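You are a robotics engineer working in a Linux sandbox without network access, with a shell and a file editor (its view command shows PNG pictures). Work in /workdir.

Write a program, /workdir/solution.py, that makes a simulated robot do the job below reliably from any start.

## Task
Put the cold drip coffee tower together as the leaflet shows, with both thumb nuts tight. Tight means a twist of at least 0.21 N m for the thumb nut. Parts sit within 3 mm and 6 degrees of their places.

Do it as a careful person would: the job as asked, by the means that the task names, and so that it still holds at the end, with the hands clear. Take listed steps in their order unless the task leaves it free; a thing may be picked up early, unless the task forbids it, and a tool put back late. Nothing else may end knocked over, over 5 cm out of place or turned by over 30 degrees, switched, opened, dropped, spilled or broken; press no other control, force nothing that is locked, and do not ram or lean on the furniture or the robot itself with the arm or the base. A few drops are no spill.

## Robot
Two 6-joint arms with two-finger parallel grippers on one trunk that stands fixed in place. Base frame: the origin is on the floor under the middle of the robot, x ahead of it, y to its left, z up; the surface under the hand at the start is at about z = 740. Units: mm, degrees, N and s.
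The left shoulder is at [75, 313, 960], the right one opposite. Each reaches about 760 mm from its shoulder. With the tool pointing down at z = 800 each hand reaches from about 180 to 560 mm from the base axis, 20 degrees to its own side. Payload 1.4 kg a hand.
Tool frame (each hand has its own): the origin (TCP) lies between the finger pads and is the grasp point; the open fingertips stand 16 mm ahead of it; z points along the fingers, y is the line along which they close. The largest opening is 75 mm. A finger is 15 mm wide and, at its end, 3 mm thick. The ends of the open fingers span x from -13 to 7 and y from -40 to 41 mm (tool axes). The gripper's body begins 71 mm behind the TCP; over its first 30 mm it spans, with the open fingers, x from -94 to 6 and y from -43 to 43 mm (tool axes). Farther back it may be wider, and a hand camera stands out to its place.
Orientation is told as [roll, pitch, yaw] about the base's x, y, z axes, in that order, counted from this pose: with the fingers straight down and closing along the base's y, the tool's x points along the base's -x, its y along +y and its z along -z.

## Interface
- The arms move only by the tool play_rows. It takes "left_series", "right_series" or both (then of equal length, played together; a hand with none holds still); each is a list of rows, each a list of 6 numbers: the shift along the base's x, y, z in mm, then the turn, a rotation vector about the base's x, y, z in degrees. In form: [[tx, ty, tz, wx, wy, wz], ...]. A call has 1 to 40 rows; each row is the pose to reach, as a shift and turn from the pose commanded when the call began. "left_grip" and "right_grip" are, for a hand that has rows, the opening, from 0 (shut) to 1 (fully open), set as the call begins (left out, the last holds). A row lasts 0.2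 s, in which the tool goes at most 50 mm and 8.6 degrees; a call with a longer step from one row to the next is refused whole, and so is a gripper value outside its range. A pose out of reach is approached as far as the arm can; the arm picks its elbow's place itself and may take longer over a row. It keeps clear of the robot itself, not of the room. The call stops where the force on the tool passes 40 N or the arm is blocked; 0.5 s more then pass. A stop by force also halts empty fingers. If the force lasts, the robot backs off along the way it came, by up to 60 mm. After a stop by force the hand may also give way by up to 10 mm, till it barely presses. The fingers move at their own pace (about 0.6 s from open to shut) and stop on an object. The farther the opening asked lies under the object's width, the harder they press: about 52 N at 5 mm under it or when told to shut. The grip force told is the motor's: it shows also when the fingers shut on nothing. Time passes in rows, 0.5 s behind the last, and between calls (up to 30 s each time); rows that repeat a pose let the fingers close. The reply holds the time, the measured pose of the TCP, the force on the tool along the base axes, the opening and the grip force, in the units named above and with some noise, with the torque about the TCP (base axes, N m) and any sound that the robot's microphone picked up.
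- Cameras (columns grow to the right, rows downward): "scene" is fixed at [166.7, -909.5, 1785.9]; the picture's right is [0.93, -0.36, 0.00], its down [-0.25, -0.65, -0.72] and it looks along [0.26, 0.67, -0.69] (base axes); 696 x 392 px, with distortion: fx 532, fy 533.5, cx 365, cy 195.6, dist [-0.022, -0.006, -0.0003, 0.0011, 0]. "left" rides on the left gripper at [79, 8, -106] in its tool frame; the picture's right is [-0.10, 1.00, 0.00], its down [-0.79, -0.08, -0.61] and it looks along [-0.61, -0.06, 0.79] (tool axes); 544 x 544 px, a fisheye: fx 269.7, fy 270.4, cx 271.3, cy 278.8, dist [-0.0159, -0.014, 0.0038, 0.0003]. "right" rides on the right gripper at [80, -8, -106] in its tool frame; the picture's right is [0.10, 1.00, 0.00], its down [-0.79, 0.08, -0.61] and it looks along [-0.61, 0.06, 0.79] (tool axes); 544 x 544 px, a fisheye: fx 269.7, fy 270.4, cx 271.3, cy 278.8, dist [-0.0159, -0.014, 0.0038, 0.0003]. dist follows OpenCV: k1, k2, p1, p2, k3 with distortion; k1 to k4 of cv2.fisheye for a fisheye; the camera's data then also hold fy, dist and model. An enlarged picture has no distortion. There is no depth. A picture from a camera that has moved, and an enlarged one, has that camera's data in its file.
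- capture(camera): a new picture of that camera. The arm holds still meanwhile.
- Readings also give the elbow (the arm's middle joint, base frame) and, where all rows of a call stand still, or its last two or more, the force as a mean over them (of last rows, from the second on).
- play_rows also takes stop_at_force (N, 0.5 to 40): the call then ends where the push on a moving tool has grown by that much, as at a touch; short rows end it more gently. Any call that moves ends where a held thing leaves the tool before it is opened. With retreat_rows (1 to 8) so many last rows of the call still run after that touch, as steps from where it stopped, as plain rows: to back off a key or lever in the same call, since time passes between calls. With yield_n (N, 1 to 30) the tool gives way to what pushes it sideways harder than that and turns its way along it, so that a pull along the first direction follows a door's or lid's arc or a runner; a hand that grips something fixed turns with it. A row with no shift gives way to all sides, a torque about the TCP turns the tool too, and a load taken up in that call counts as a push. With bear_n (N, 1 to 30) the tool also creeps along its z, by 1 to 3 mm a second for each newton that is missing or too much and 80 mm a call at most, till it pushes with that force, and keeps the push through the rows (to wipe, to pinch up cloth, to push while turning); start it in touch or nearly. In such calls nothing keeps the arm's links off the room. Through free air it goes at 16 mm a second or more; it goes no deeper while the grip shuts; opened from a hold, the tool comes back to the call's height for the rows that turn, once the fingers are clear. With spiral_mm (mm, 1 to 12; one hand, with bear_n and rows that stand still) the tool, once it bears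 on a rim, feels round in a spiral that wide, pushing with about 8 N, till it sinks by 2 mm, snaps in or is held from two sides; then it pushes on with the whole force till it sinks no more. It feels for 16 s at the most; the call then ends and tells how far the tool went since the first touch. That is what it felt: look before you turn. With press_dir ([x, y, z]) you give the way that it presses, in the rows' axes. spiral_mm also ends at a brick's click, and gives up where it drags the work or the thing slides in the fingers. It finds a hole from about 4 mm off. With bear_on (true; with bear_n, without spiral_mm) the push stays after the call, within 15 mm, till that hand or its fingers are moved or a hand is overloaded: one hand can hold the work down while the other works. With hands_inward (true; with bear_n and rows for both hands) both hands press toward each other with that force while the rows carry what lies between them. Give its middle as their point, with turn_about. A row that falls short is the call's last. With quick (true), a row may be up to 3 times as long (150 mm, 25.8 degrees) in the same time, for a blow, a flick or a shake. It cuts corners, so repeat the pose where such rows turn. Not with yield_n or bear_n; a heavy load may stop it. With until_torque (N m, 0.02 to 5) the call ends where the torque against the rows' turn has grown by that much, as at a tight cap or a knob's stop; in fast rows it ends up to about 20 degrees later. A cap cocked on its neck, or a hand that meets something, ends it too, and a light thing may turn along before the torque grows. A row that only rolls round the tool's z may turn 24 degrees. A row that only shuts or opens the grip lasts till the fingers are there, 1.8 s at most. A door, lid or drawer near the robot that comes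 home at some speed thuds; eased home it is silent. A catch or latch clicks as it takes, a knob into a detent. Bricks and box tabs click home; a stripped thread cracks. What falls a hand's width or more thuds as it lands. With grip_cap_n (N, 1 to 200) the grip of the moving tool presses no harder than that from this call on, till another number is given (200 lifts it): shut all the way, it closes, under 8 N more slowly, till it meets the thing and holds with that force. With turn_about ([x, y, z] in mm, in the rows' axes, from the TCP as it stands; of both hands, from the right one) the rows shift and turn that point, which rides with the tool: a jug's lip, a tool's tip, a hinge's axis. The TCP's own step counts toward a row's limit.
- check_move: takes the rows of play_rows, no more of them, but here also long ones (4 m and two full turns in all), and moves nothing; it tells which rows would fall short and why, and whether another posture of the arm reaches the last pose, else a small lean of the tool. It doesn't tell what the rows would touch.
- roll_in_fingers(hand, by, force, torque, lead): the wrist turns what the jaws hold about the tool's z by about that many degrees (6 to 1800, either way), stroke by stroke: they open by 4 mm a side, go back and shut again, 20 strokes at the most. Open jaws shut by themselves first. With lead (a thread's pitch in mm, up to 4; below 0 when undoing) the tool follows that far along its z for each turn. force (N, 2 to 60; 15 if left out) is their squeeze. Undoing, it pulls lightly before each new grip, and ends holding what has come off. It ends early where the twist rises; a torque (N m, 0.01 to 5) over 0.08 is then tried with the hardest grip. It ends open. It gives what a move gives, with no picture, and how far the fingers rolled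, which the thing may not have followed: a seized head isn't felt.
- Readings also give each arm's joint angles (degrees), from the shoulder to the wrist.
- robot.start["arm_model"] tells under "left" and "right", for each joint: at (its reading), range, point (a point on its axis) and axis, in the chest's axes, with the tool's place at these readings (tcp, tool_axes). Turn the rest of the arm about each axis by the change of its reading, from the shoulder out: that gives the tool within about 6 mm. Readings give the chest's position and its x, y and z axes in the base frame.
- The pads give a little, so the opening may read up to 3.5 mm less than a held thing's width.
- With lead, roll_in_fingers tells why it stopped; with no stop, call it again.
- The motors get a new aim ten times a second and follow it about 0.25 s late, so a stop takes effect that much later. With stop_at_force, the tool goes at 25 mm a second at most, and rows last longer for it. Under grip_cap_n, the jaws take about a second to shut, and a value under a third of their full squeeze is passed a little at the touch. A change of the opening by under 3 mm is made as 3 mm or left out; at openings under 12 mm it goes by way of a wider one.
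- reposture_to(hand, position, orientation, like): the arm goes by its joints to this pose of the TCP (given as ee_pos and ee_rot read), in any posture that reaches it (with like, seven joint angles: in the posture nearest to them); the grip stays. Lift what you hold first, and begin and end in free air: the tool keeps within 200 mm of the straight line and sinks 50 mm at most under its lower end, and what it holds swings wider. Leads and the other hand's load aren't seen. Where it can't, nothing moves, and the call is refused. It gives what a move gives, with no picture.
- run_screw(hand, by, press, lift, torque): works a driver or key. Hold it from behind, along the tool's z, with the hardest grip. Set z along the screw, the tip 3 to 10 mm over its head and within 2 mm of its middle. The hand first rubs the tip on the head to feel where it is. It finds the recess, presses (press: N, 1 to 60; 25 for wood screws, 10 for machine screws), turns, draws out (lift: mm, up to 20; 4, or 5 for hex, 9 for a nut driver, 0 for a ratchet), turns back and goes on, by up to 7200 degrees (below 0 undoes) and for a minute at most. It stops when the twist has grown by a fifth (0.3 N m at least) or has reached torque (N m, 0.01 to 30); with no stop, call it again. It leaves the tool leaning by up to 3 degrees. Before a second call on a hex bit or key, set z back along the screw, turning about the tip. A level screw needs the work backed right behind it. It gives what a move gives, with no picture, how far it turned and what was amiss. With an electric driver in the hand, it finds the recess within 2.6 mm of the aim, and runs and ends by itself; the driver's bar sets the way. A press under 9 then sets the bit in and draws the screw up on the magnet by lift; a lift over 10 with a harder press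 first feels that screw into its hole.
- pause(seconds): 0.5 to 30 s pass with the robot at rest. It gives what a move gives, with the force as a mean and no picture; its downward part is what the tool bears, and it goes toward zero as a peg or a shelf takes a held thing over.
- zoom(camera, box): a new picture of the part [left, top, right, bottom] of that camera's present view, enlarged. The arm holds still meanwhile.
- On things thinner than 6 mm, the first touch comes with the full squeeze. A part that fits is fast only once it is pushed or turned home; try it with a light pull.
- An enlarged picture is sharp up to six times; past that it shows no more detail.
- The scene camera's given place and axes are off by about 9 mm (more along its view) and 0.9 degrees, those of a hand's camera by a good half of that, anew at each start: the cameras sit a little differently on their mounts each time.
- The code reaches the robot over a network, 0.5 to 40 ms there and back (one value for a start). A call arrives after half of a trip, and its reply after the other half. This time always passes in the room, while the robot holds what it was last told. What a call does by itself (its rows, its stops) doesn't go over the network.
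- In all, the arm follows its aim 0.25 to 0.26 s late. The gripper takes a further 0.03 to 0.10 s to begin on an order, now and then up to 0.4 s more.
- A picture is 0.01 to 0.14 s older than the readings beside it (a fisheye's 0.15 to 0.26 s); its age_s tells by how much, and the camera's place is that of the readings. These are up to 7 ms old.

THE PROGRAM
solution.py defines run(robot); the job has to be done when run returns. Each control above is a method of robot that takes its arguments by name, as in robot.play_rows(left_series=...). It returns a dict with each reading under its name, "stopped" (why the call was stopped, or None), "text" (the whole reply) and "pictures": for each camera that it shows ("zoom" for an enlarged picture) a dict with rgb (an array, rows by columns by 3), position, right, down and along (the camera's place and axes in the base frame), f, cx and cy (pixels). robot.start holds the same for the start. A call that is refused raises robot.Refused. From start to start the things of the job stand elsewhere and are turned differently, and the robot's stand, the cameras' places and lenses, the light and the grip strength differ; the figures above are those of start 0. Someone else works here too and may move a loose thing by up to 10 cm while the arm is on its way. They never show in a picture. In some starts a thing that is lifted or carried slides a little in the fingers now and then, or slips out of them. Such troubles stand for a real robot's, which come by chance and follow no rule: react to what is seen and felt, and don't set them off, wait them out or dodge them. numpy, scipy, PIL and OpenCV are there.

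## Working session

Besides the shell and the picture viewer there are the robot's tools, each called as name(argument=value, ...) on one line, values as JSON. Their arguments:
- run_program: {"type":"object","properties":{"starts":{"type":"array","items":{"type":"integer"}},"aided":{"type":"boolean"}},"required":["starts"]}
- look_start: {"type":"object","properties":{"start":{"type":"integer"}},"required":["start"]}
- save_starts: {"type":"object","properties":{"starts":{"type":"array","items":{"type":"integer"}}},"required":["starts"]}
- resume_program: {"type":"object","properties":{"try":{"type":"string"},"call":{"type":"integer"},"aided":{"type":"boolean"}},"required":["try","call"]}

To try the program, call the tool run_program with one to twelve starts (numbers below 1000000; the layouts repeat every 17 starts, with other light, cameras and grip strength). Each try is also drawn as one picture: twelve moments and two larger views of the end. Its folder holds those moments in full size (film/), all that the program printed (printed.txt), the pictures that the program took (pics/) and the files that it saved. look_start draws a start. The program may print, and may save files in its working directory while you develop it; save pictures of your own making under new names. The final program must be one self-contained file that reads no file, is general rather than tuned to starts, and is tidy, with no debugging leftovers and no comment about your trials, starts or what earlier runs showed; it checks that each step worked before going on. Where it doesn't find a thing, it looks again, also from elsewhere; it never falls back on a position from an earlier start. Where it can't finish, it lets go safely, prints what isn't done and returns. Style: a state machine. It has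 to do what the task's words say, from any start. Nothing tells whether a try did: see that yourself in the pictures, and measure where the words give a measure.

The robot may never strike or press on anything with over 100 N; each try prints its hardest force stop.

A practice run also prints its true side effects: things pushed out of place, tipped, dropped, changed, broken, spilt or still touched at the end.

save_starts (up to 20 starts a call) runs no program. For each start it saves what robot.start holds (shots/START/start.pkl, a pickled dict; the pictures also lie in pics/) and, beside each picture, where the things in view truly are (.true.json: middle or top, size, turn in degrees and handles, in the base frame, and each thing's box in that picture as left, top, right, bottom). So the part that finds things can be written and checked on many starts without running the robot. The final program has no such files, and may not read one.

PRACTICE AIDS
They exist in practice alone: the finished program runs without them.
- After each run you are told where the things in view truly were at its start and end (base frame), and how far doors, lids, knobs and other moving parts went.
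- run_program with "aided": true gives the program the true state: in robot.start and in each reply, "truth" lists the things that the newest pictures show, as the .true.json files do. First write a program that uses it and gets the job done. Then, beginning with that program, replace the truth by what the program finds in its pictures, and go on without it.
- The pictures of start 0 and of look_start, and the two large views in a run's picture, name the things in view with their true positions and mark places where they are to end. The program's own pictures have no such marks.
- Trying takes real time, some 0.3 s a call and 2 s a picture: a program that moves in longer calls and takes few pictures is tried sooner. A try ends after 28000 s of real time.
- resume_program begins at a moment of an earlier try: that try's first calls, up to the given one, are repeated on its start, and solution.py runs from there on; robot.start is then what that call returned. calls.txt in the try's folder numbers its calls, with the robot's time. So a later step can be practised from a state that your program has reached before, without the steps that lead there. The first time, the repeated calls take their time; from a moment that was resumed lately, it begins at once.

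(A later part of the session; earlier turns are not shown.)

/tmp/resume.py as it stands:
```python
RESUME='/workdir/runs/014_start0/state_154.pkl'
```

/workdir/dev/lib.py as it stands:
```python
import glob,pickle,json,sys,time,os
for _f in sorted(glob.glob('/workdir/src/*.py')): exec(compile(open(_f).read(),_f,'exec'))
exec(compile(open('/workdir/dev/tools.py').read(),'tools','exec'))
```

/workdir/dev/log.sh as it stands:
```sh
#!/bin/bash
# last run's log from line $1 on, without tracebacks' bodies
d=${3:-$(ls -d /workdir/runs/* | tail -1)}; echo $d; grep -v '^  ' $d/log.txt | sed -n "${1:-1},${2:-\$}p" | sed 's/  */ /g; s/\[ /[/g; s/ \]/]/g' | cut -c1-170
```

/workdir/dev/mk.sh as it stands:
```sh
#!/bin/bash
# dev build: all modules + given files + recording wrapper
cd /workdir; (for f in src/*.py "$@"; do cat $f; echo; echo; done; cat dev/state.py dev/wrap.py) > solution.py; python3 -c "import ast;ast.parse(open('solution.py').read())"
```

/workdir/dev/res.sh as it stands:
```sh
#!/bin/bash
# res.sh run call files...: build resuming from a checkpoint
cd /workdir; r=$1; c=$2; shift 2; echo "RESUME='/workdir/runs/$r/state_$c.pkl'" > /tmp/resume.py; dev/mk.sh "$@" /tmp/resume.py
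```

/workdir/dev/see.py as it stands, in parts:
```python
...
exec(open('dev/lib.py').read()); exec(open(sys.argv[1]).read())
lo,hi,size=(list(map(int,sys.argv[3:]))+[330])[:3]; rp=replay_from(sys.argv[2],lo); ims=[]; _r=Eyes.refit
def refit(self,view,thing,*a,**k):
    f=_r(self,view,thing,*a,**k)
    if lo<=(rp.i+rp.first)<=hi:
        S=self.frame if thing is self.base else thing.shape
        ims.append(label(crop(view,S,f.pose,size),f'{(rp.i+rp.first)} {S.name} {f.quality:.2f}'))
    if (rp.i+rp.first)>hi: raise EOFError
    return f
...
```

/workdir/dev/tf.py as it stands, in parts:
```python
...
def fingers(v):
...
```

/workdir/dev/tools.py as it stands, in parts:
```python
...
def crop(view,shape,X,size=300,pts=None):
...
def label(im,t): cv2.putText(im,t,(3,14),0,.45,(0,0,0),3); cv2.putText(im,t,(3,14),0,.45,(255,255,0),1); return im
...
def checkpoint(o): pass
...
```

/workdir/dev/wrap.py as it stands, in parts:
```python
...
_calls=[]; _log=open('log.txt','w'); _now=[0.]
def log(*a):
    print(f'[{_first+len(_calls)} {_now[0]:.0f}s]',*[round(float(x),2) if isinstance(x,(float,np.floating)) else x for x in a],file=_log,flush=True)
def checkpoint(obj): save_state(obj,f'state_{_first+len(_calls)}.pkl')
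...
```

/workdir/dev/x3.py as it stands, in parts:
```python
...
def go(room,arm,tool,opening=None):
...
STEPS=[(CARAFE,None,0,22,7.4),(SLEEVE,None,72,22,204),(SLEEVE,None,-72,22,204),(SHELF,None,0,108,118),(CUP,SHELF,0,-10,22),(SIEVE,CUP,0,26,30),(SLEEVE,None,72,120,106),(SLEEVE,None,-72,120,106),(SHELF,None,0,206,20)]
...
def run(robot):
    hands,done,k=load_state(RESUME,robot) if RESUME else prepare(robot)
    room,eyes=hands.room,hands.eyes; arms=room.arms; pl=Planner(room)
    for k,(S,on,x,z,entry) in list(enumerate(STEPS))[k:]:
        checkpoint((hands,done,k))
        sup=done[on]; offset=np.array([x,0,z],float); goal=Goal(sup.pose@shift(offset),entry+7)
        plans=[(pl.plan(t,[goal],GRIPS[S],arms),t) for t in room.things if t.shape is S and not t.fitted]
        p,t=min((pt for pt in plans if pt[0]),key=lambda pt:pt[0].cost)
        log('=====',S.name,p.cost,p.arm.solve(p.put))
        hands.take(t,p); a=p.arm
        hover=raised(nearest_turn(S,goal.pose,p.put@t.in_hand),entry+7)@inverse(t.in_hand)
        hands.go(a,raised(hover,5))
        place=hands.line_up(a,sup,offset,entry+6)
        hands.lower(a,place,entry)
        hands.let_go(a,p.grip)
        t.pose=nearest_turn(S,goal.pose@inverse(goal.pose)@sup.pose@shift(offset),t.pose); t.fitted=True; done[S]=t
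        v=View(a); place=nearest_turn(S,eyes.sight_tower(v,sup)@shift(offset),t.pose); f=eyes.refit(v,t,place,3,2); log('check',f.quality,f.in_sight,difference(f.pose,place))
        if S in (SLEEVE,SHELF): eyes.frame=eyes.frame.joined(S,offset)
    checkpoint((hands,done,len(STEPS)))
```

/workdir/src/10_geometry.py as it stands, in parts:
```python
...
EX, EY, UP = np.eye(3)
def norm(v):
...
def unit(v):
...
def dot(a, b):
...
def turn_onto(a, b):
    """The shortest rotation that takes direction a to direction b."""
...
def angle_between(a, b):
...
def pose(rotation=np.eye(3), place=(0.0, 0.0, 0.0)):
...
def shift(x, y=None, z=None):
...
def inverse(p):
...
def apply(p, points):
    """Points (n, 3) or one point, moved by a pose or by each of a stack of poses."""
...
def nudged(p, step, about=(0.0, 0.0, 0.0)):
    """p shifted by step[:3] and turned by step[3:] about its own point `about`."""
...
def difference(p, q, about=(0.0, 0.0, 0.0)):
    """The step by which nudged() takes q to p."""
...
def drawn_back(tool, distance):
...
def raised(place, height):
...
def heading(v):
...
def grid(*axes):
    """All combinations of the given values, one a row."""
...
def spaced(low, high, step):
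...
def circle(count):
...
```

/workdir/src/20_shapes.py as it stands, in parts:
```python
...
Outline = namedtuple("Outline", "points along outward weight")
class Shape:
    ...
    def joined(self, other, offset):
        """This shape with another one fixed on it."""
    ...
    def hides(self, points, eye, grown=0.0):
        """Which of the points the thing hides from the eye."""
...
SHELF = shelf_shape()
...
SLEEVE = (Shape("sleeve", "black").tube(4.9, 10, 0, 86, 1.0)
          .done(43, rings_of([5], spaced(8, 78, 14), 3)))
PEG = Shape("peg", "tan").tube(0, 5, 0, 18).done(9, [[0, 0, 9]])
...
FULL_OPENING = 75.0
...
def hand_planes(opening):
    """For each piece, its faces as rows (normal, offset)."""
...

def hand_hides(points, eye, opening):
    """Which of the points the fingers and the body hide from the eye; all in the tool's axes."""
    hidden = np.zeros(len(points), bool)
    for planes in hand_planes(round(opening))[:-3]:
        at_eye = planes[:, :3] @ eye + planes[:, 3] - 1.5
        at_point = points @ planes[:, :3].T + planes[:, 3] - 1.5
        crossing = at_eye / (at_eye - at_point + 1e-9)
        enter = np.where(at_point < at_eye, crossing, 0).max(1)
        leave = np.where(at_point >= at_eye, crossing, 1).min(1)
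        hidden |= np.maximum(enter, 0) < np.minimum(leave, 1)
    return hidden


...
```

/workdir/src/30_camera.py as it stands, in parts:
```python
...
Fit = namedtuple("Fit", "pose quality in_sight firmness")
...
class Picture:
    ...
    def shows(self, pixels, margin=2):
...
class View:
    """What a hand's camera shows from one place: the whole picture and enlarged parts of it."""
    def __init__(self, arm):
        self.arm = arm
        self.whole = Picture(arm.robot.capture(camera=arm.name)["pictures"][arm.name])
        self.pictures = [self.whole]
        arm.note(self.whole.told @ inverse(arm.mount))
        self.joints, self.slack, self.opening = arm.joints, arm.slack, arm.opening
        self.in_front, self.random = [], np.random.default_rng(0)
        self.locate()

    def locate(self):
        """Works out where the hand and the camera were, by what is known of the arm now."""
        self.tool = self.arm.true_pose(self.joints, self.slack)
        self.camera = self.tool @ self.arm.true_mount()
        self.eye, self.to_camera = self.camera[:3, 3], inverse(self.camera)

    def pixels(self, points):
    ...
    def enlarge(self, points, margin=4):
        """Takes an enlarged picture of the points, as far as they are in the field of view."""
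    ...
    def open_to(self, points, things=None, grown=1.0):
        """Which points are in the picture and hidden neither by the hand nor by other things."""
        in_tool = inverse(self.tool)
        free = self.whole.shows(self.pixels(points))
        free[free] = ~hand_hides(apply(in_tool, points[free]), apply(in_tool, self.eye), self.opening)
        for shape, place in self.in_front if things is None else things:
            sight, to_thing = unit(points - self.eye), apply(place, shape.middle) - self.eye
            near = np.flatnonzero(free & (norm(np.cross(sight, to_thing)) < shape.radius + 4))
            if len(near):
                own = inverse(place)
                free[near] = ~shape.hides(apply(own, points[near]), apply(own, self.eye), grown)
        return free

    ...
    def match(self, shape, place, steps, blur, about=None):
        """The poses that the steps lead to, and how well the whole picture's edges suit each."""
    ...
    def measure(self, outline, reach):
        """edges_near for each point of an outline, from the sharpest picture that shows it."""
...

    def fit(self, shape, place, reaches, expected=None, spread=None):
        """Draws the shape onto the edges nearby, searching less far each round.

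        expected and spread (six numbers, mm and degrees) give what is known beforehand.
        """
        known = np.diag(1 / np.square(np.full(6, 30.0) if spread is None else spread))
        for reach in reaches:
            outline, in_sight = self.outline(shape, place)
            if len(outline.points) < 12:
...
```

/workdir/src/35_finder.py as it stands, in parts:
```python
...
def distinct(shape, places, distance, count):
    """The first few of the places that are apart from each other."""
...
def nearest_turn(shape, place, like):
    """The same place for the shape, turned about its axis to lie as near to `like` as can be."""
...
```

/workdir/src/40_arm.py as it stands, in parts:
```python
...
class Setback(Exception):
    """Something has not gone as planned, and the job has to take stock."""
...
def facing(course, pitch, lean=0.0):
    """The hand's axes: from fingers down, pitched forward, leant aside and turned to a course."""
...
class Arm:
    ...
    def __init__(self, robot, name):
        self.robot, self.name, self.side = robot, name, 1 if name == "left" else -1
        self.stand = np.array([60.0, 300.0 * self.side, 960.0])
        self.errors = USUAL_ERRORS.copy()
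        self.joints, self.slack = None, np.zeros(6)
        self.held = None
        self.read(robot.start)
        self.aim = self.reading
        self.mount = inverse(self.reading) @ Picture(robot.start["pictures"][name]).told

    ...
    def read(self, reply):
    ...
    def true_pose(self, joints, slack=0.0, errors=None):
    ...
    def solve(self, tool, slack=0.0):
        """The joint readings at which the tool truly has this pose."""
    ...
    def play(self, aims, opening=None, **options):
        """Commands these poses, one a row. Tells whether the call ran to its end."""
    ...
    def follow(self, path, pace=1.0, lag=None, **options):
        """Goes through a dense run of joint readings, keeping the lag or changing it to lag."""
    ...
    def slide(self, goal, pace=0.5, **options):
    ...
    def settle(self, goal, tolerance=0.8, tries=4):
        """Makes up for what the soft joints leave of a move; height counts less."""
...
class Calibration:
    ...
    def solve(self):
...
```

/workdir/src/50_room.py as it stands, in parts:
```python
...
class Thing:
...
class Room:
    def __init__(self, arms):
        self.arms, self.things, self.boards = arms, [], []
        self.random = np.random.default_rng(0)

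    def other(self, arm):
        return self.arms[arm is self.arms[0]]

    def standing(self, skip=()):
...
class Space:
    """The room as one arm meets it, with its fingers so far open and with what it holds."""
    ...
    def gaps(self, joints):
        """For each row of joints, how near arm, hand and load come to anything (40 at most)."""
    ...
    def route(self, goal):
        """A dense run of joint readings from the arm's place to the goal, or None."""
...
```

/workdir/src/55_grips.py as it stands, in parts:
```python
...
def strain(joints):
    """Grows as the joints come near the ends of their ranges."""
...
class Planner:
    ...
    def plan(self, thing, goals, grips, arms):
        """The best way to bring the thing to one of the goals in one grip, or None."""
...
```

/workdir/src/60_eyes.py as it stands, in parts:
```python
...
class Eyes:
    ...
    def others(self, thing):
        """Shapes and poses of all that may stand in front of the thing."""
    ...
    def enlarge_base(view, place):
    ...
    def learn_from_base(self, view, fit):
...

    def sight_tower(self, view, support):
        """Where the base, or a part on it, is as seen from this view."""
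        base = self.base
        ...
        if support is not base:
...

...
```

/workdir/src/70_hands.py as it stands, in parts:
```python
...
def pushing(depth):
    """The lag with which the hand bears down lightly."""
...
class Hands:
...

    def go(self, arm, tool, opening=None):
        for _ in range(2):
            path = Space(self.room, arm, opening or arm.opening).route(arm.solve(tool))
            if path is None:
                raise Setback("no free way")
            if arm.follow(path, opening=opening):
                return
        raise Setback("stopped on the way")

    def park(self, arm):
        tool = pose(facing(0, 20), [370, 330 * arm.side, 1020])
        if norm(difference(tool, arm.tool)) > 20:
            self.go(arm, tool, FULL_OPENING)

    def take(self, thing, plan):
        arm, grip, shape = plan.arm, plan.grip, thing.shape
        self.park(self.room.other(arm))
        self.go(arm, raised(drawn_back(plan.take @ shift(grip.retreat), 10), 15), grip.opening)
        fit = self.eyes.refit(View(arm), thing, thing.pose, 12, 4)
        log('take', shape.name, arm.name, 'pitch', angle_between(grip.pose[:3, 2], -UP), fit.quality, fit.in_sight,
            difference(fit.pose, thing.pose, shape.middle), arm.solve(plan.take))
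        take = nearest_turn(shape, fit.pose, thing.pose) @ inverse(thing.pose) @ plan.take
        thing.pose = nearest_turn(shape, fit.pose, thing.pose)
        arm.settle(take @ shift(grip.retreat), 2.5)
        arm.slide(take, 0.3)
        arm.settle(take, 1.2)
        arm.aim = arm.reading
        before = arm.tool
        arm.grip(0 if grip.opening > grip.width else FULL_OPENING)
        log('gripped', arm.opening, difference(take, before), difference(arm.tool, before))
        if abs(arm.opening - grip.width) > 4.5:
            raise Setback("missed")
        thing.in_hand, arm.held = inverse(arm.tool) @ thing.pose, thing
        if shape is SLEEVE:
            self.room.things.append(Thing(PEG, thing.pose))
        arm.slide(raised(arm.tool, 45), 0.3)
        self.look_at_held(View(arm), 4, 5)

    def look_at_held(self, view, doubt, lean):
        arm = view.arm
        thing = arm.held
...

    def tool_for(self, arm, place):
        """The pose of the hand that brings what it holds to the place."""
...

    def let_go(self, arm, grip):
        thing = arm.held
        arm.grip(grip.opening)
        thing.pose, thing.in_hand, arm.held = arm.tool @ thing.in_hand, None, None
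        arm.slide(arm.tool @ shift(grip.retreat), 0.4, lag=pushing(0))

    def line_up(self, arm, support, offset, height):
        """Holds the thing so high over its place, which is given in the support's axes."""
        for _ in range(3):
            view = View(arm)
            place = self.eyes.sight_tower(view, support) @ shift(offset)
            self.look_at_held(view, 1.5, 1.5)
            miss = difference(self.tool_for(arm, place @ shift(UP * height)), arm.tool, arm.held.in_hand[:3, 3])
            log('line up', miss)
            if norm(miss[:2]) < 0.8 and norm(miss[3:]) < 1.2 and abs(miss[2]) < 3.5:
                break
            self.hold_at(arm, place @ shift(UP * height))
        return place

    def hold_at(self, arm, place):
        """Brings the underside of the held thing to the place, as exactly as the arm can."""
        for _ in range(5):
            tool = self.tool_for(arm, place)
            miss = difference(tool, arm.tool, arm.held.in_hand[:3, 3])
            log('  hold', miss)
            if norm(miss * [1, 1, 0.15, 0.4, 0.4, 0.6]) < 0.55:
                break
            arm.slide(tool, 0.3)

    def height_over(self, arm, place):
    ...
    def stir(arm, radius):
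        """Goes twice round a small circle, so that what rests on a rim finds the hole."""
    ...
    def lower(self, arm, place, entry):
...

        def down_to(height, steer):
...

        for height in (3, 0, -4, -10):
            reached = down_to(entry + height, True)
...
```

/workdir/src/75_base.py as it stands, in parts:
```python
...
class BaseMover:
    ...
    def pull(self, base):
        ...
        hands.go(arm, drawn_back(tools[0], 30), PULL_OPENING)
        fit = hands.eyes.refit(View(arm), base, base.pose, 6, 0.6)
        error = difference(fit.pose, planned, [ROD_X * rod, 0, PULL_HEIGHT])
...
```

View /workdir/runs/019_start0/film.png

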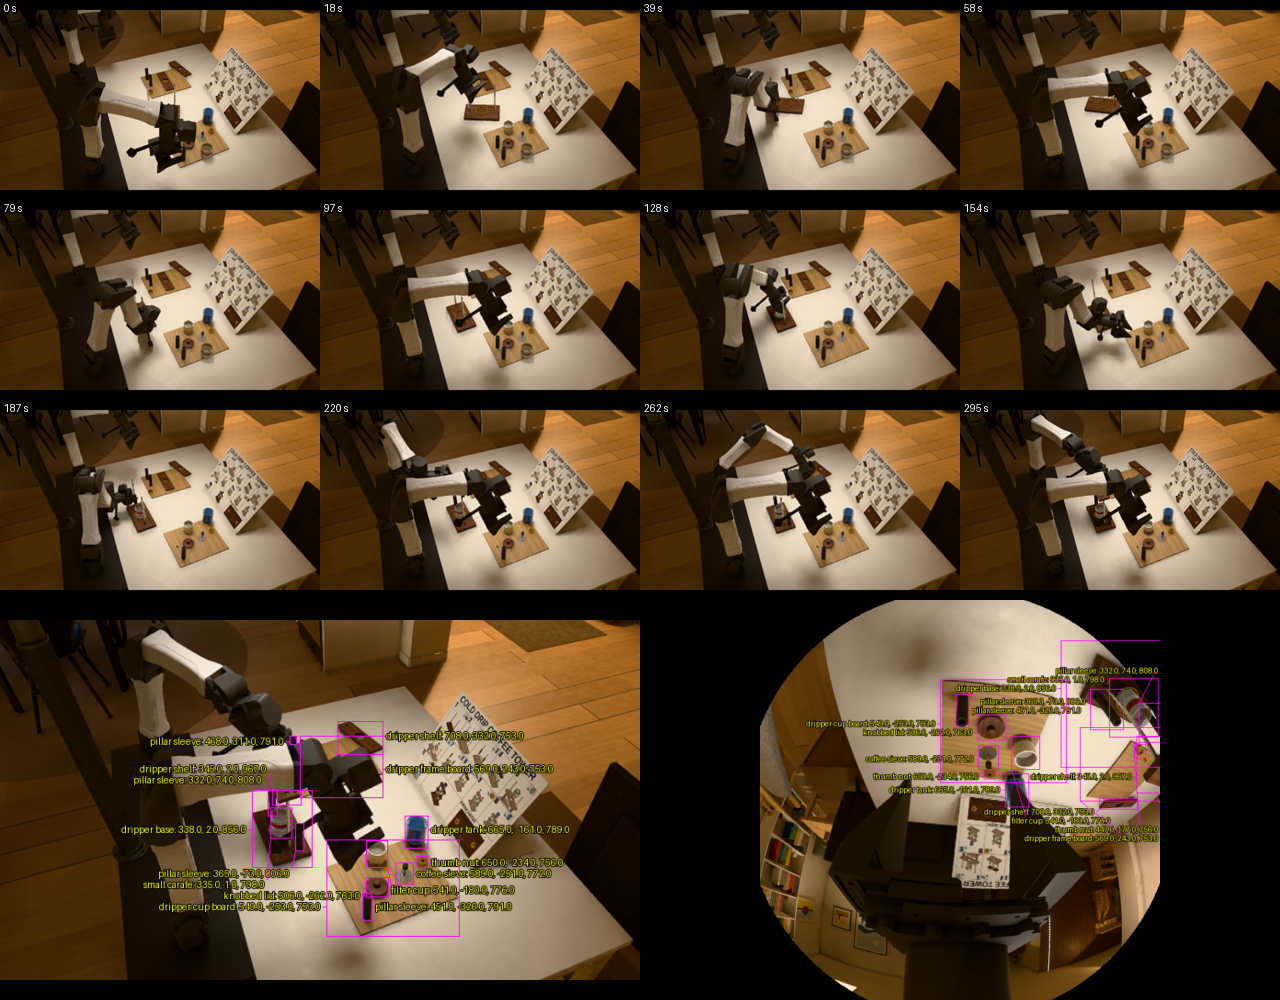

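```bash
cd /workdir && python3 dev/see.py dev/x3.py 019_start0 144 232 264
```

```text
EOFError()
```

View /workdir/dev/m.png

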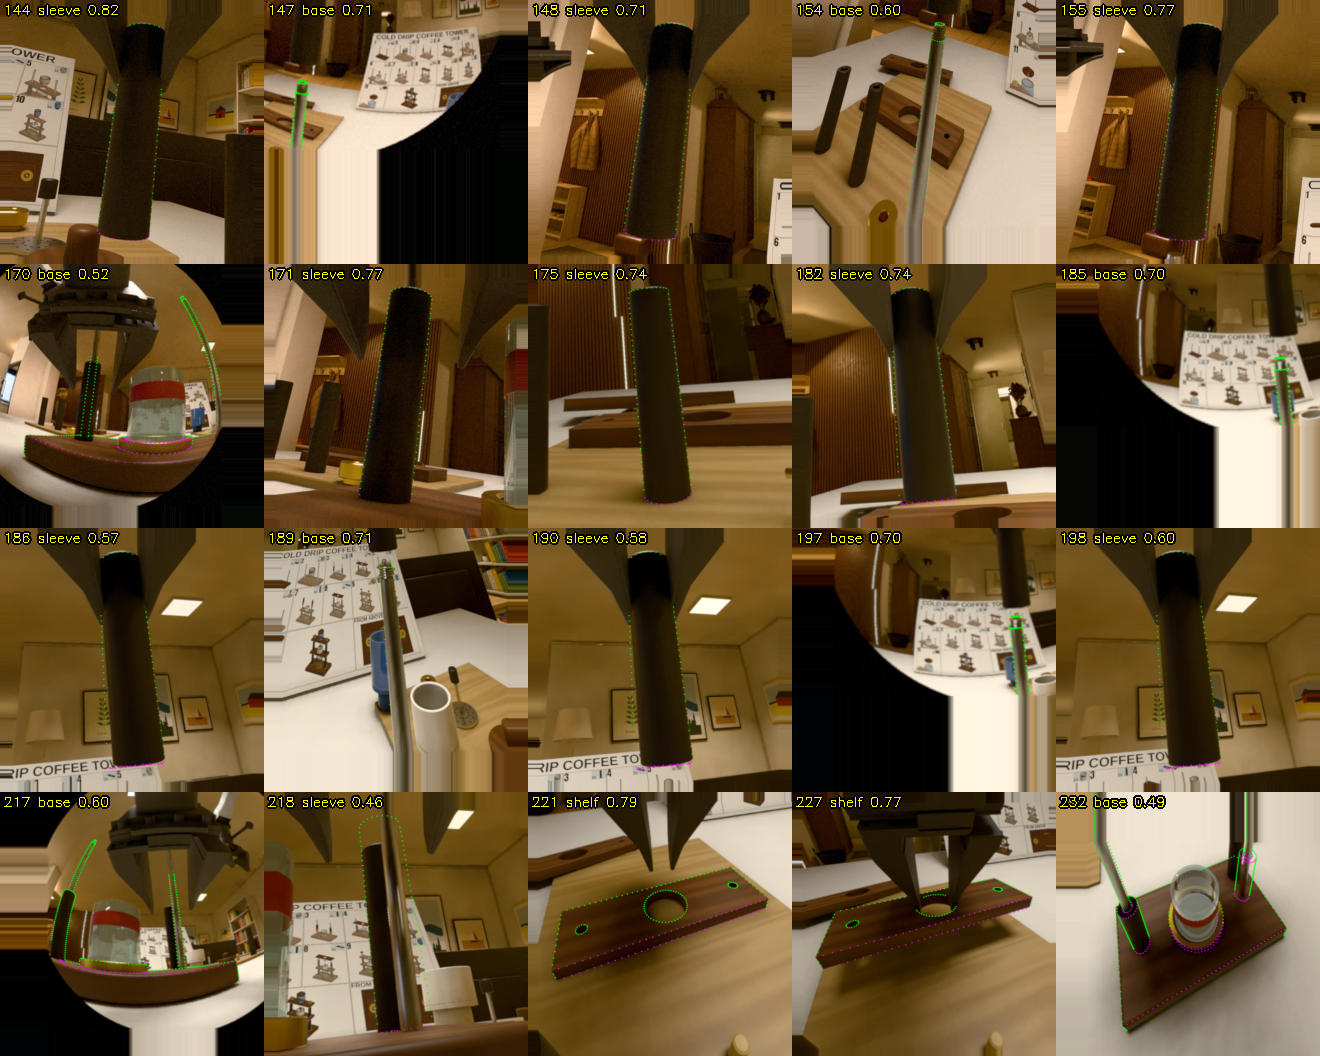

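```bash
cd /workdir
python3 - <<'E'
def sub(path,a,b):
    s=open(path).read(); assert s.count(a)==1,(path,a,s.count(a)); open(path,'w').write(s.replace(a,b))
sub('src/20_shapes.py','''def hand_hides(points, eye, opening):
    """Which of the points the fingers and the body hide from the eye; all in the tool's axes."""
    hidden = np.zeros(len(points), bool)
    for planes in hand_planes(round(opening))[:-3]:
''','''def hand_hides(points, eye, tool, opening):
    """Which of the points a hand hides from the eye, which may be its own camera."""
    points, eye = apply(inverse(tool), points), apply(inverse(tool), eye)
    hidden = np.zeros(len(points), bool)
    for planes in hand_planes(round(opening))[:-3 if norm(eye - [80, 0, -106]) < 30 else None]:
''')
s=open('src/30_camera.py').read()
s=s.replace('''        self.in_front, self.random = [], np.random.default_rng(0)
''','''        self.in_front, self.other_hand = [], (arm.twin.tool, arm.twin.opening)
        self.random = np.random.default_rng(0)
''')
s=s.replace('''    def locate(self):
        """Works out where the hand and the camera were, by what is known of the arm now."""
        self.tool = self.arm.true_pose(self.joints, self.slack)
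''','''    def locate(self, correction=np.eye(4)):
        """Works out where the hand and the camera were, by what is known of the arm now."""
        self.tool = correction @ self.arm.true_pose(self.joints, self.slack)
''')
s=s.replace('''        in_tool = inverse(self.tool)
        free = self.whole.shows(self.pixels(points))
        free[free] = ~hand_hides(apply(in_tool, points[free]), apply(in_tool, self.eye), self.opening)
''','''        free = self.whole.shows(self.pixels(points))
        for hand in ((self.tool, self.opening), self.other_hand):
            free[free] = ~hand_hides(points[free], self.eye, *hand)
''')
a=s.index('    def fit(self, shape')
s=s[:a]+'''    def fit(self, *arguments):
        return fit_shape([self], *arguments)


def fit_shape(views, shape, place, reaches, expected=None, spread=None):
    """Draws the shape onto the edges nearby in all the views, searching less far each round.

    expected and spread (six numbers, mm and degrees) give what is known beforehand.
    """
    known = np.diag(1 / np.square(np.full(6, 30.0) if spread is None else spread))
    for reach in reaches:
        outlines, shares = zip(*(view.outline(shape, place) for view in views))
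        outline = Outline(*map(np.concatenate, zip(*outlines)))
        if len(outline.points) < 12:
            return Fit(place, 0.0, max(shares), known)
        places, strength, pixel = map(np.concatenate, zip(*(
            view.measure(part, reach) for view, part in zip(views, outlines))))
        lever = outline.points - apply(place, shape.middle)
        effect = np.hstack([outline.outward, np.radians(np.cross(lever, outline.outward))])
        noise = np.hypot(0.35 * pixel, 0.12 if len(views) == 1 else 0.2)[:, None]
        trust = strength / (strength + 0.12) * np.sqrt(
            strength / np.maximum(strength.max(1, keepdims=True), 1e-6))
        wanted = difference(place if expected is None else expected, place, shape.middle)
        step = np.zeros(6)
        for share in (0.6, 0.45, 0.3, 0.22, 0.15, 0.15):
            width = np.maximum(np.maximum(reach, 2.5 * pixel[:, None]) * share, 1.3 * noise)
            miss = places - (effect @ step)[:, None]
            pull = trust / (1 + (miss / width) ** 2 / 2) ** 2
            chosen = np.arange(len(miss)), pull.argmax(1)
            weight = pull[chosen] * outline.weight / noise[:, 0] ** 2
            firmness = (effect.T * weight) @ effect
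            step += np.linalg.solve(firmness + known + 0.01 * np.eye(6),
                                    effect.T @ (weight * miss[chosen]) + known @ (wanted - step))
        place = nudged(place, step, shape.middle)
    found = (strength / (strength + 0.06) * np.exp(-(miss / noise) ** 2 / 8)).max(1)
    return Fit(place, found @ outline.weight / outline.weight.sum(), max(shares), firmness)
'''
open('src/30_camera.py','w').write(s)
sub('src/40_arm.py','        self.held = None\n','        self.held = self.twin = None\n')
sub('src/50_room.py','''        self.random = np.random.default_rng(0)

    def other(self, arm):
        return self.arms[arm is self.arms[0]]
''','''        self.random = np.random.default_rng(0)
        arms[0].twin, arms[1].twin = arms[::-1]
''')
sub('src/50_room.py','room.other(arm)','arm.twin')
sub('src/75_base.py','self.room.other(arm)','arm.twin')
sub('src/75_base.py','hands.eyes.refit(View(arm), base','hands.eyes.refit([View(arm)], base')
s=open('src/60_eyes.py').read()
s=s[:s.index('    def sight_tower')]+'''    def view_of_tower(self, arm):
        """A view whose place is worked out from the tower that it shows."""
        view, base = View(arm), self.base
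        fit = self.refit([view], base, base.pose, 5, 0.5)
        log('tower', arm.name, fit.quality, fit.in_sight, difference(fit.pose, base.pose, UP * 200))
        seen = view.to_camera @ fit.pose
        self.learn_from_base(view, fit)
        view.locate(base.pose @ inverse(view.camera @ seen))
        return view

    def refit(self, views, thing, expected, doubt, lean, steps=None, about=None):
        """Fits a thing that is within about doubt mm and lean degrees of where it is expected.

        steps from there, with turns about the thing's point `about`, are the places to start from.
        """
        shape = self.frame if thing is self.base else thing.shape
        for view in views:
            view.in_front = self.others(thing)
        spread = [doubt, doubt, doubt, lean, lean, max(lean, doubt / 2)]
        starts = [expected]
        if steps is None and doubt > 2:
            sight = turn_onto(UP, unit(apply(expected, shape.middle) - views[0].eye))
            steps = grid(*[spaced(-doubt, doubt, 1.6)] * 2, spaced(-doubt, doubt, 5), [0], [0],
                         [0] if shape.round else np.linspace(-1, 1, 5) * doubt * 40 / shape.radius)
            steps[:, :3] = steps[:, :3] @ sight.T
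        if steps is not None:
            places, supports = zip(*(view.match(shape, expected, steps, 1.0, about) for view in views))
            starts += distinct(shape, places[0][np.argsort(-sum(supports))[:80]], 3.5, 5)
            fits = [fit_shape(views, shape, start, (4, 2.5, 1.5), expected, spread) for start in starts]
            starts = distinct(shape, [fit.pose for fit in sorted(fits, key=lambda f: -f.quality)], 1, 3)
        for view in views:
            if thing is self.base:
                self.enlarge_base(view, starts[0])
            else:
                view.enlarge(apply(starts[0], shape.skin), 8)
        fits = [fit_shape(views, shape, start, (2.5, 1.5, 1, 0.7), expected, spread) for start in starts]
        return max(fits, key=lambda fit: fit.quality)

    def refit_held(self, views, arm, slide, swing):
        """Fits what the arm holds, which may have slid and swung so far between the fingers."""
        thing, tool = arm.held, arm.tool
        steps = grid(spaced(-slide, slide, 1.7), [-1, 0, 1], spaced(-slide, slide, 1.7), [0],
                     spaced(-swing, swing, 90 / thing.shape.radius), [0])
        steps = steps @ np.kron(np.eye(2), tool[:3, :3].T)
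        expected = tool @ thing.in_hand
        fit = self.refit(views, thing, expected, slide + 2, swing + 2, steps,
                         inverse(thing.in_hand)[:3, 3])
        log('held', fit.quality, [round(fit_shape([v], thing.shape, fit.pose, (0.7,), fit.pose, [0.01] * 6).quality, 2) for v in views],
            fit.in_sight, difference(fit.pose, expected), arm.opening)
        thing.in_hand = inverse(tool) @ nearest_turn(thing.shape, fit.pose, expected)
        return fit
'''
open('src/60_eyes.py','w').write(s)
s=open('src/70_hands.py').read()
a=s.index('    def go(self'); b=s.index('    def tool_for')
s=s[:a]+'''    def go(self, arm, tool, opening=None):
        joints = arm.solve(tool)
        for _ in range(3):
            space, alone = (Space(self.room, arm, opening or arm.opening, alone=flag)
                            for flag in (False, True))
            crowded = space.gaps(joints[None])[0] < min(25, alone.gaps(joints[None])[0])
            path = None if crowded else space.route(joints)
            if path is None and not self.parked(arm.twin):
                self.park(arm.twin)
            elif path is None:
                raise Setback("no free way")
            elif arm.follow(path, opening=opening):
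                return
        raise Setback("stopped on the way")

    @staticmethod
    def parking(arm):
        return pose(facing(0, 20), [370, 330 * arm.side, 1020])

    def parked(self, arm):
        return norm(difference(self.parking(arm), arm.tool)) < 20

    def park(self, arm):
        if not self.parked(arm):
            path = Space(self.room, arm, FULL_OPENING).route(arm.solve(self.parking(arm)))
            if path is None:
                raise Setback("no free way")
            arm.follow(path, opening=FULL_OPENING)

    def watch(self, arm, points, skip=(), across=None):
        """Takes the free hand to where its camera sees the points, if possible across a direction."""
        middle = points.mean(0)
        course, slope, distance = grid(heading(middle - arm.stand) + spaced(-45, 45, 15),
                                       [42, 55, 68, 80], [220, 260, 300, 350]).T
        axes = facing(course, slope - 20)
        eyes = middle - facing(course, slope)[..., 2] * distance[:, None]
        tools = np.vstack([arm.tool[None], pose(axes, eyes - axes @ arm.mount[:3, 3])])
        joints, eyes = arm.solve(tools), apply(tools, arm.mount[:3, 3])
        sight = unit(middle - eyes)
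        costs = (strain(joints) / 2 + norm(eyes - middle) / 100 + abs(sight[:, 2] + 0.45) * 2
                 + angle_between(sight, tools[:, :3, :3] @ [-0.3, 0, 0.95]).clip(15) / 8)
        if across is not None:
            costs += 3 * dot(sight, across) ** 2
        costs[0] -= 0.7
        space, best = Space(self.room, arm, FULL_OPENING), (np.inf, None)
        things = [thing for thing in self.room.standing(skip)
                  if norm(thing.middle - middle) < 300]
        for i in np.argsort(costs):
            if costs[i] >= best[0]:
                break
            if space.gaps(joints[i:i + 1])[0] > 30:
                hidden = (hand_hides(points, eyes[i], arm.twin.tool, arm.twin.opening)
                          | hand_hides(points, eyes[i], tools[i], FULL_OPENING))
                for thing in things:
                    own = inverse(thing.pose)
                    hidden |= thing.shape.hides(apply(own, points), apply(own, eyes[i]))
                best = min(best, (costs[i] + 5 * hidden.mean(), i))
        if best[1] is None:
            raise Setback("no place to look from")
        log('watch', arm.name, best, eyes[best[1]], angle_between(sight[best[1]], UP if across is None else across))
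        if best[1] > 0:
            self.go(arm, tools[best[1]], FULL_OPENING)

    def take(self, thing, plan):
        arm, grip, shape = plan.arm, plan.grip, thing.shape
        self.go(arm, raised(drawn_back(plan.take @ shift(grip.retreat), 10), 15), grip.opening)
        fit = self.eyes.refit([View(arm)], thing, thing.pose, 12, 4)
        log('take', shape.name, arm.name, 'pitch', angle_between(grip.pose[:3, 2], -UP), fit.quality, fit.in_sight,
            difference(fit.pose, thing.pose, shape.middle), arm.solve(plan.take))
        take = nearest_turn(shape, fit.pose, thing.pose) @ inverse(thing.pose) @ plan.take
        thing.pose = nearest_turn(shape, fit.pose, thing.pose)
        arm.settle(take @ shift(grip.retreat), 2.5)
        arm.slide(take, 0.3)
        arm.settle(take, 1.2)
        arm.aim = arm.reading
        before = arm.tool
        arm.grip(0 if grip.opening > grip.width else FULL_OPENING)
        log('gripped', arm.opening, difference(take, before), difference(arm.tool, before))
        if abs(arm.opening - grip.width) > 4.5:
            raise Setback("missed")
        thing.in_hand, arm.held = inverse(arm.tool) @ thing.pose, thing
        if shape is SLEEVE:
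            self.room.things.append(Thing(PEG, thing.pose))
        arm.slide(raised(arm.tool, 45), 0.3)

'''+s[b:]
a=s.index('    def line_up'); b=s.index('    def hold_at')
s=s[:a]+'''    def line_up(self, arm, support, offset, height):
        """Holds the thing so high over its place, which is given in the support's axes."""
        eyes, thing = self.eyes, arm.held
        points = apply(arm.tool @ thing.in_hand, thing.shape.skin[::5])
        self.watch(arm.twin, np.vstack([points, points - 40 * UP]), [eyes.base, support],
                   unit(points.mean(0) - apply(arm.tool, arm.mount[:3, 3])))
        for round_ in range(4):
            views = [eyes.view_of_tower(arm.twin), eyes.view_of_tower(arm)]
            eyes.refit_held(views, arm, *((7, 10) if round_ == 0 else (1.7, 2)))
            place = support.pose @ shift(offset)
            if support is not eyes.base:
                fit = eyes.refit(views, support, support.pose, 0.7, 0.3)
                log('support', fit.quality, fit.in_sight, difference(fit.pose, support.pose, UP * support.shape.height))
                place = fit.pose @ shift(offset)
            miss = difference(self.tool_for(arm, raised(place, height)), arm.tool, thing.in_hand[:3, 3])
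            log('line up', miss)
            if norm(miss[:2]) < 0.8 and norm(miss[3:]) < 1.2 and abs(miss[2]) < 3.5:
                break
            self.hold_at(arm, raised(place, height))
        return place

'''+s[b:]
a=s.index('        for height in (3, 0, -4, -10):')
s=s[:a]+'''        radii = [2.0, 3.5, 5.0]
        depths = [-3, 0, 4, 10, 17, 25, *spaced(25, max(entry, 26), 45)[1:]]
        for depth in [depth for depth in depths if depth < entry - 1] + [entry + 5]:
            reached = down_to(entry - depth, depth < 20)
            while reached > max(entry - depth + 7.5, 2.5):
                if not radii:
                    raise Setback("stuck")
                self.stir(arm, radii.pop(0))
                reached = self.height_over(arm, place)[2]
                log('stirred', self.height_over(arm, place) - UP * entry, arm.lag - carry)
        arm.slide(self.tool_for(arm, place), 0.2, lag=pushing(3))
        log('seated', self.height_over(arm, place), arm.lag, arm.force)
'''
open('src/70_hands.py','w').write(s)
s=open('dev/x3.py').read()
s=s.replace('hands.go(a,raised(hover,5))','hands.go(a,raised(hover,18))')
a=s.index("        v=View(a); place=nearest_turn"); b=s.index("        if S in (SLEEVE,SHELF): eyes.frame")
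s=s[:a]+'''        if S in (SLEEVE,SHELF): eyes.frame=eyes.frame.joined(S,offset)
        vs=[eyes.view_of_tower(a.twin),eyes.view_of_tower(a)]; f=eyes.refit(vs,t,t.pose,3,2); log('check',f.quality,f.in_sight,difference(f.pose,t.pose))
    checkpoint((hands,done,len(STEPS)))
'''
open('dev/x3.py','w').write(s)
s=open('dev/see.py').read()
s=s.replace('def refit(self,view,thing,*a,**k):\n    f=_r(self,view,thing,*a,**k)','def refit(self,views,thing,*a,**k):\n    f=_r(self,views,thing,*a,**k)').replace("        ims.append(label(crop(view,S,f.pose,size),f'{(rp.i+rp.first)} {S.name} {f.quality:.2f}'))","        if not ONLY or ONLY in S.name: ims.extend(label(crop(view,S,f.pose,size),f'{(rp.i+rp.first)} {S.name} {f.quality:.2f} {view.arm.name}') for view in views)").replace("lo,hi,size=","ONLY=os.environ.get('ONLY'); lo,hi,size=")
open('dev/see.py','w').write(s)
E
dev/log.sh 1 0 >/dev/null; ls runs/019_start0/*.pkl; cat > /tmp/fix.py <<'E'
_ls=None
E
python3 - <<'E'
s=open('/workdir/dev/x3.py').read()
s=s.replace("room,eyes=hands.room,hands.eyes; arms=room.arms;","room,eyes=hands.room,hands.eyes; arms=room.arms; arms[0].twin,arms[1].twin=arms[::-1];")
open('/workdir/dev/x3.py','w').write(s)
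E
dev/res.sh 019_start0 135 dev/x3.py
```

```text
runs/019_start0/calls.pkl
runs/019_start0/state_135.pkl
runs/019_start0/state_171.pkl
runs/019_start0/state_218.pkl
runs/019_start0/state_81.pkl
```

resume_program(try="019_start0", call=135, aided=true)

```text
start 0: the program ran to its end; ended at 198 s after 38 calls; force stops 0; side effects: drip pillar4 is still touched; picture: runs/020_start0/film.png
truly, at the start (base frame, mm): dripper base middle [457.0, -9.0, 853.0], turned 156.0 degrees; pillar sleeve middle [468.0, 311.0, 791.0], turned -89.0 degrees; pillar sleeve middle [451.0, -326.0, 791.0], turned -88.0 degrees; dripper shelf middle [708.0, 332.0, 753.0], turned 107.0 degrees; pillar sleeve middle [469.0, 241.0, 791.0], turned -89.0 degrees; pillar sleeve middle [449.0, -256.0, 791.0], turned -88.0 degrees; dripper shelf middle [569.0, 243.0, 754.0], turned -90.0 degrees; small carafe middle [560.0, -350.0, 781.0], turned -39.0 degrees; filter cup middle [541.0, -180.0, 776.0], turned -85.0 degrees; coffee sieve middle [589.0, -251.0, 772.0], turned -88.0 degrees; dripper tank middle [665.0, -161.0, 789.0], turned -121.0 degrees; knobbed lid middle [506.0, -262.0, 763.0], turned 4.0 degrees; thumb nut middle [447.0, 177.0, 756.0], turned 152.0 degrees; thumb nut middle [650.0, -234.0, 756.0], turned -11.0 degrees; dripper cup board middle [549.0, -253.0, 753.0], turned -88.0 degrees
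truly, at the end (base frame, mm): dripper base middle [329.0, 10.0, 853.0], turned 91.0 degrees; pillar sleeve middle [468.0, 311.0, 791.0], turned -89.0 degrees; pillar sleeve middle [451.0, -326.0, 791.0], turned -88.0 degrees; dripper shelf middle [708.0, 332.0, 753.0], turned 107.0 degrees; pillar sleeve middle [469.0, 241.0, 791.0], turned -89.0 degrees; pillar sleeve middle [329.0, 82.0, 957.0], turned -41.0 degrees; dripper shelf middle [569.0, 243.0, 754.0], turned -90.0 degrees; small carafe middle [330.0, 10.0, 795.0], turned -40.0 degrees; filter cup middle [541.0, -180.0, 776.0], turned -85.0 degrees; coffee sieve middle [589.0, -251.0, 772.0], turned -88.0 degrees; dripper tank middle [665.0, -161.0, 789.0], turned -121.0 degrees; knobbed lid middle [506.0, -262.0, 763.0], turned 4.0 degrees; thumb nut middle [447.0, 177.0, 756.0], turned 152.0 degrees; thumb nut middle [650.0, -234.0, 756.0], turned -11.0 degrees; dripper frame board middle [569.0, 243.0, 753.0], turned -89.0 degrees
<run_path>.Setback: stuck
```

```bash
cd /workdir && dev/log.sh | grep -v "hold\|base [lr]" | cut -c1-140
```

```text
/workdir/runs/020_start0
[135 0s] ===== sleeve 7.23 [70.1 32.5 133.9 -55.7 44.7 19.2]
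[138 155s] take sleeve right pitch 72.0 0.84 1.0 [-3.2 -0.3 -4.8 -1.1 -1.4 -0.6] [25.1 28.4 151.6 -66.5 50.1 23.2]
[142 161s] gripped 18.2 [-0.3 0.2 1.1 0. -0.1 0.1] [-0.1 0.3 -0.3 -0.1 0.2 0.3]
[144 167s] watch left (np.float64(6.291106431079358), np.int64(26)) [240.9 305. 1114.3] 99.23
[149 170s] tower left 0.7 0.89 [0.8 -3.8 3.8 -1.1 0.2 0.5]
[151 170s] tower right 0.67 0.14 [1.2 -1.9 2.2 0.2 0. -0.3]
[153 170s] held 0.76 [np.float64(0.76), np.float64(0.61)] 0.68 [-3.1 -0.4 -0.6 -1.8 1.8 7.8] 18.2
[153 170s] line up [-0.1 -0.6 -19.8 1.5 -1.6 0.]
[159 175s] tower left 0.69 0.82 [0.1 0.2 0.1 -0.1 0.1 0.1]
[161 175s] tower right 0.76 0.12 [0.9 -1.3 1.2 0.2 0.1 -0.1]
[163 175s] held 0.82 [np.float64(0.85), np.float64(0.65)] 0.69 [0.1 -1.3 -0.6 -1. -0.4 0.1] 18.2
[163 175s] line up [0.3 0.6 2.9 1. 0.5 0.]
[164 177s] down 3 [0.7 0.8 3.7] [1.2 -0.6 -0.8 -0. 0.3 -0.1] [0.6 1.2 -0.8]
[165 178s] down 0 [0.5 -0.6 2.4] [0.7 -0.7 -2.6 -0.3 0.3 -0.] [-0.3 0.2 0.4]
[166 179s] down -4 [-1. 0.4 -1.4] [0.9 0.3 -2.8 -0.3 0.2 -0.1] [-0.6 -0.1 -0.2]
[167 180s] down -10 [-0.8 0. -6.2] [0.9 1.2 -3.9 -0.4 0.2 0.] [-0.4 -0.8 0.7]
[168 182s] down -17 [-0.9 -0.9 -10.2] [0.1 2.1 -6.8 -0.4 0.3 0.3] [-1.7 -0.6 2.4]
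[169 184s] down -25 [-0.7 -2.2 -10.6] [-0.6 2.3 -14.5 -1.1 1.1 0.9] [-1.9 -0.5 3.7]
[170 188s] stirred [0.3 -1.9 -10.8] [0.1 1.8 -14.3 -1.3 1.3 0.8]
[171 192s] stirred [3. 1. -21.8] [-0.2 -0.7 -3.4 -0.7 0.2 -0.1]
[172 194s] down -69.75 [4.8 -7.4 -35.3] [-0.6 -1.6 -34.5 -2.9 3.3 0.6] [-4.2 -3. 7.2]
[173 198s] stirred [5.5 -2.3 -54.4] [0.6 -3. -15.6 -1.7 1.7 -0.4]
[173 198s] Traceback (most recent call last):
<run_path>.Setback: stuck
```

```bash
cd /workdir && python3 - <<'E'
s=open('src/70_hands.py').read()
a=s.index('    @staticmethod\n    def stir'); 
s=s[:a]+'''    @staticmethod
    def stir(arm, reach):
        """Goes to and fro in four directions, so that what rests on a rim finds its way in."""
        swing = np.array([0.6, 1, 0.6, 0, -0.6, -1, -0.6, 0]) * reach
        ways = circle(8)[[0, 2, 1, 3]]
        arm.play(shift((ways[:, None] * swing[:, None]).reshape(-1, 3)) @ arm.aim)

    def lower(self, arm, place, entry):
        carry, self.eyes.pushed = arm.lag, 1.0

        def down_to(height, steer):
            lag = np.r_[arm.lag[:2], carry[2], arm.lag[3:]] if steer else carry
            arm.slide(self.tool_for(arm, raised(place, height)), 0.2, lag=lag)
            log('down', height - entry, self.height_over(arm, place) - UP * entry, arm.lag - carry, arm.force, arm.opening)
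            return self.height_over(arm, place)[2]

        reaches = [2.5, 4.0, 5.5, 7.0]
        depths = [-3, 0, 4, 9, 14, 19, 26, *spaced(26, max(entry, 27), 45)[1:]]
        for depth in [depth for depth in depths if depth < entry - 1] + [entry + 5]:
            if depth == 14 and arm.held.shape is SLEEVE:
                arm.grip(0, grip_cap_n=5)
            reached = down_to(entry - depth, depth < 10)
            while reached > max(entry - depth + 7, 2.5):
                if not reaches:
                    raise Setback("stuck")
                down_to(reached - 6, False)
                self.stir(arm, reaches.pop(0))
                log('stirred', self.height_over(arm, place) - UP * entry, arm.lag - carry)
                reached = down_to(entry - depth, False)
        arm.slide(self.tool_for(arm, place), 0.2, lag=pushing(3))
        log('seated', self.height_over(arm, place), arm.lag, arm.force)
'''
s=s.replace("        arm.grip(grip.opening)\n","        arm.grip(grip.opening, grip_cap_n=200)\n")
open('src/70_hands.py','w').write(s)
s=open('dev/wrap.py').read()
s=s.replace("def log(*a):\n    print(f'[{_first+len(_calls)} {_now[0]:.0f}s]',*[round(float(x),2) if isinstance(x,(float,np.floating)) else x for x in a]","def _f(x): return round(float(x),2) if isinstance(x,(float,np.floating)) else [_f(y) for y in x] if isinstance(x,(list,tuple)) else int(x) if isinstance(x,np.integer) else x\ndef log(*a):\n    print(f'[{_first+len(_calls)} {_now[0]:.0f}s]',*map(_f,a)")
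open('dev/wrap.py','w').write(s)
E
dev/res.sh 019_start0 135 dev/x3.py
```

```text
(no output)
```

resume_program(try="019_start0", call=135, aided=true)

```text
start 0: the program ran to its end; ended at 226 s after 68 calls; force stops 0; side effects: drip pillar4 is still touched; picture: runs/021_start0/film.png
truly, at the start (base frame, mm): dripper base middle [457.0, -9.0, 853.0], turned 156.0 degrees; pillar sleeve middle [468.0, 311.0, 791.0], turned -89.0 degrees; pillar sleeve middle [451.0, -326.0, 791.0], turned -88.0 degrees; dripper shelf middle [708.0, 332.0, 753.0], turned 107.0 degrees; pillar sleeve middle [469.0, 241.0, 791.0], turned -89.0 degrees; pillar sleeve middle [449.0, -256.0, 791.0], turned -88.0 degrees; dripper shelf middle [569.0, 243.0, 754.0], turned -90.0 degrees; small carafe middle [560.0, -350.0, 781.0], turned -39.0 degrees; filter cup middle [541.0, -180.0, 776.0], turned -85.0 degrees; coffee sieve middle [589.0, -251.0, 772.0], turned -88.0 degrees; dripper tank middle [665.0, -161.0, 789.0], turned -121.0 degrees; knobbed lid middle [506.0, -262.0, 763.0], turned 4.0 degrees; thumb nut middle [447.0, 177.0, 756.0], turned 152.0 degrees; thumb nut middle [650.0, -234.0, 756.0], turned -11.0 degrees; dripper cup board middle [549.0, -253.0, 753.0], turned -88.0 degrees
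truly, at the end (base frame, mm): dripper base middle [334.0, 7.0, 853.0], turned 94.0 degrees; pillar sleeve middle [468.0, 311.0, 791.0], turned -89.0 degrees; pillar sleeve middle [451.0, -326.0, 791.0], turned -88.0 degrees; dripper shelf middle [708.0, 332.0, 753.0], turned 107.0 degrees; pillar sleeve middle [469.0, 241.0, 791.0], turned -89.0 degrees; pillar sleeve middle [332.0, 82.0, 1009.0], turned -39.0 degrees; dripper shelf middle [569.0, 243.0, 754.0], turned -90.0 degrees; small carafe middle [335.0, 7.0, 795.0], turned -36.0 degrees; filter cup middle [541.0, -180.0, 776.0], turned -85.0 degrees; coffee sieve middle [589.0, -251.0, 772.0], turned -88.0 degrees; dripper tank middle [665.0, -161.0, 789.0], turned -121.0 degrees; knobbed lid middle [506.0, -262.0, 763.0], turned 4.0 degrees; thumb nut middle [447.0, 177.0, 756.0], turned 152.0 degrees; thumb nut middle [650.0, -234.0, 756.0], turned -11.0 degrees; dripper frame board middle [569.0, 243.0, 753.0], turned -89.0 degrees
<run_path>.Setback: stuck
```

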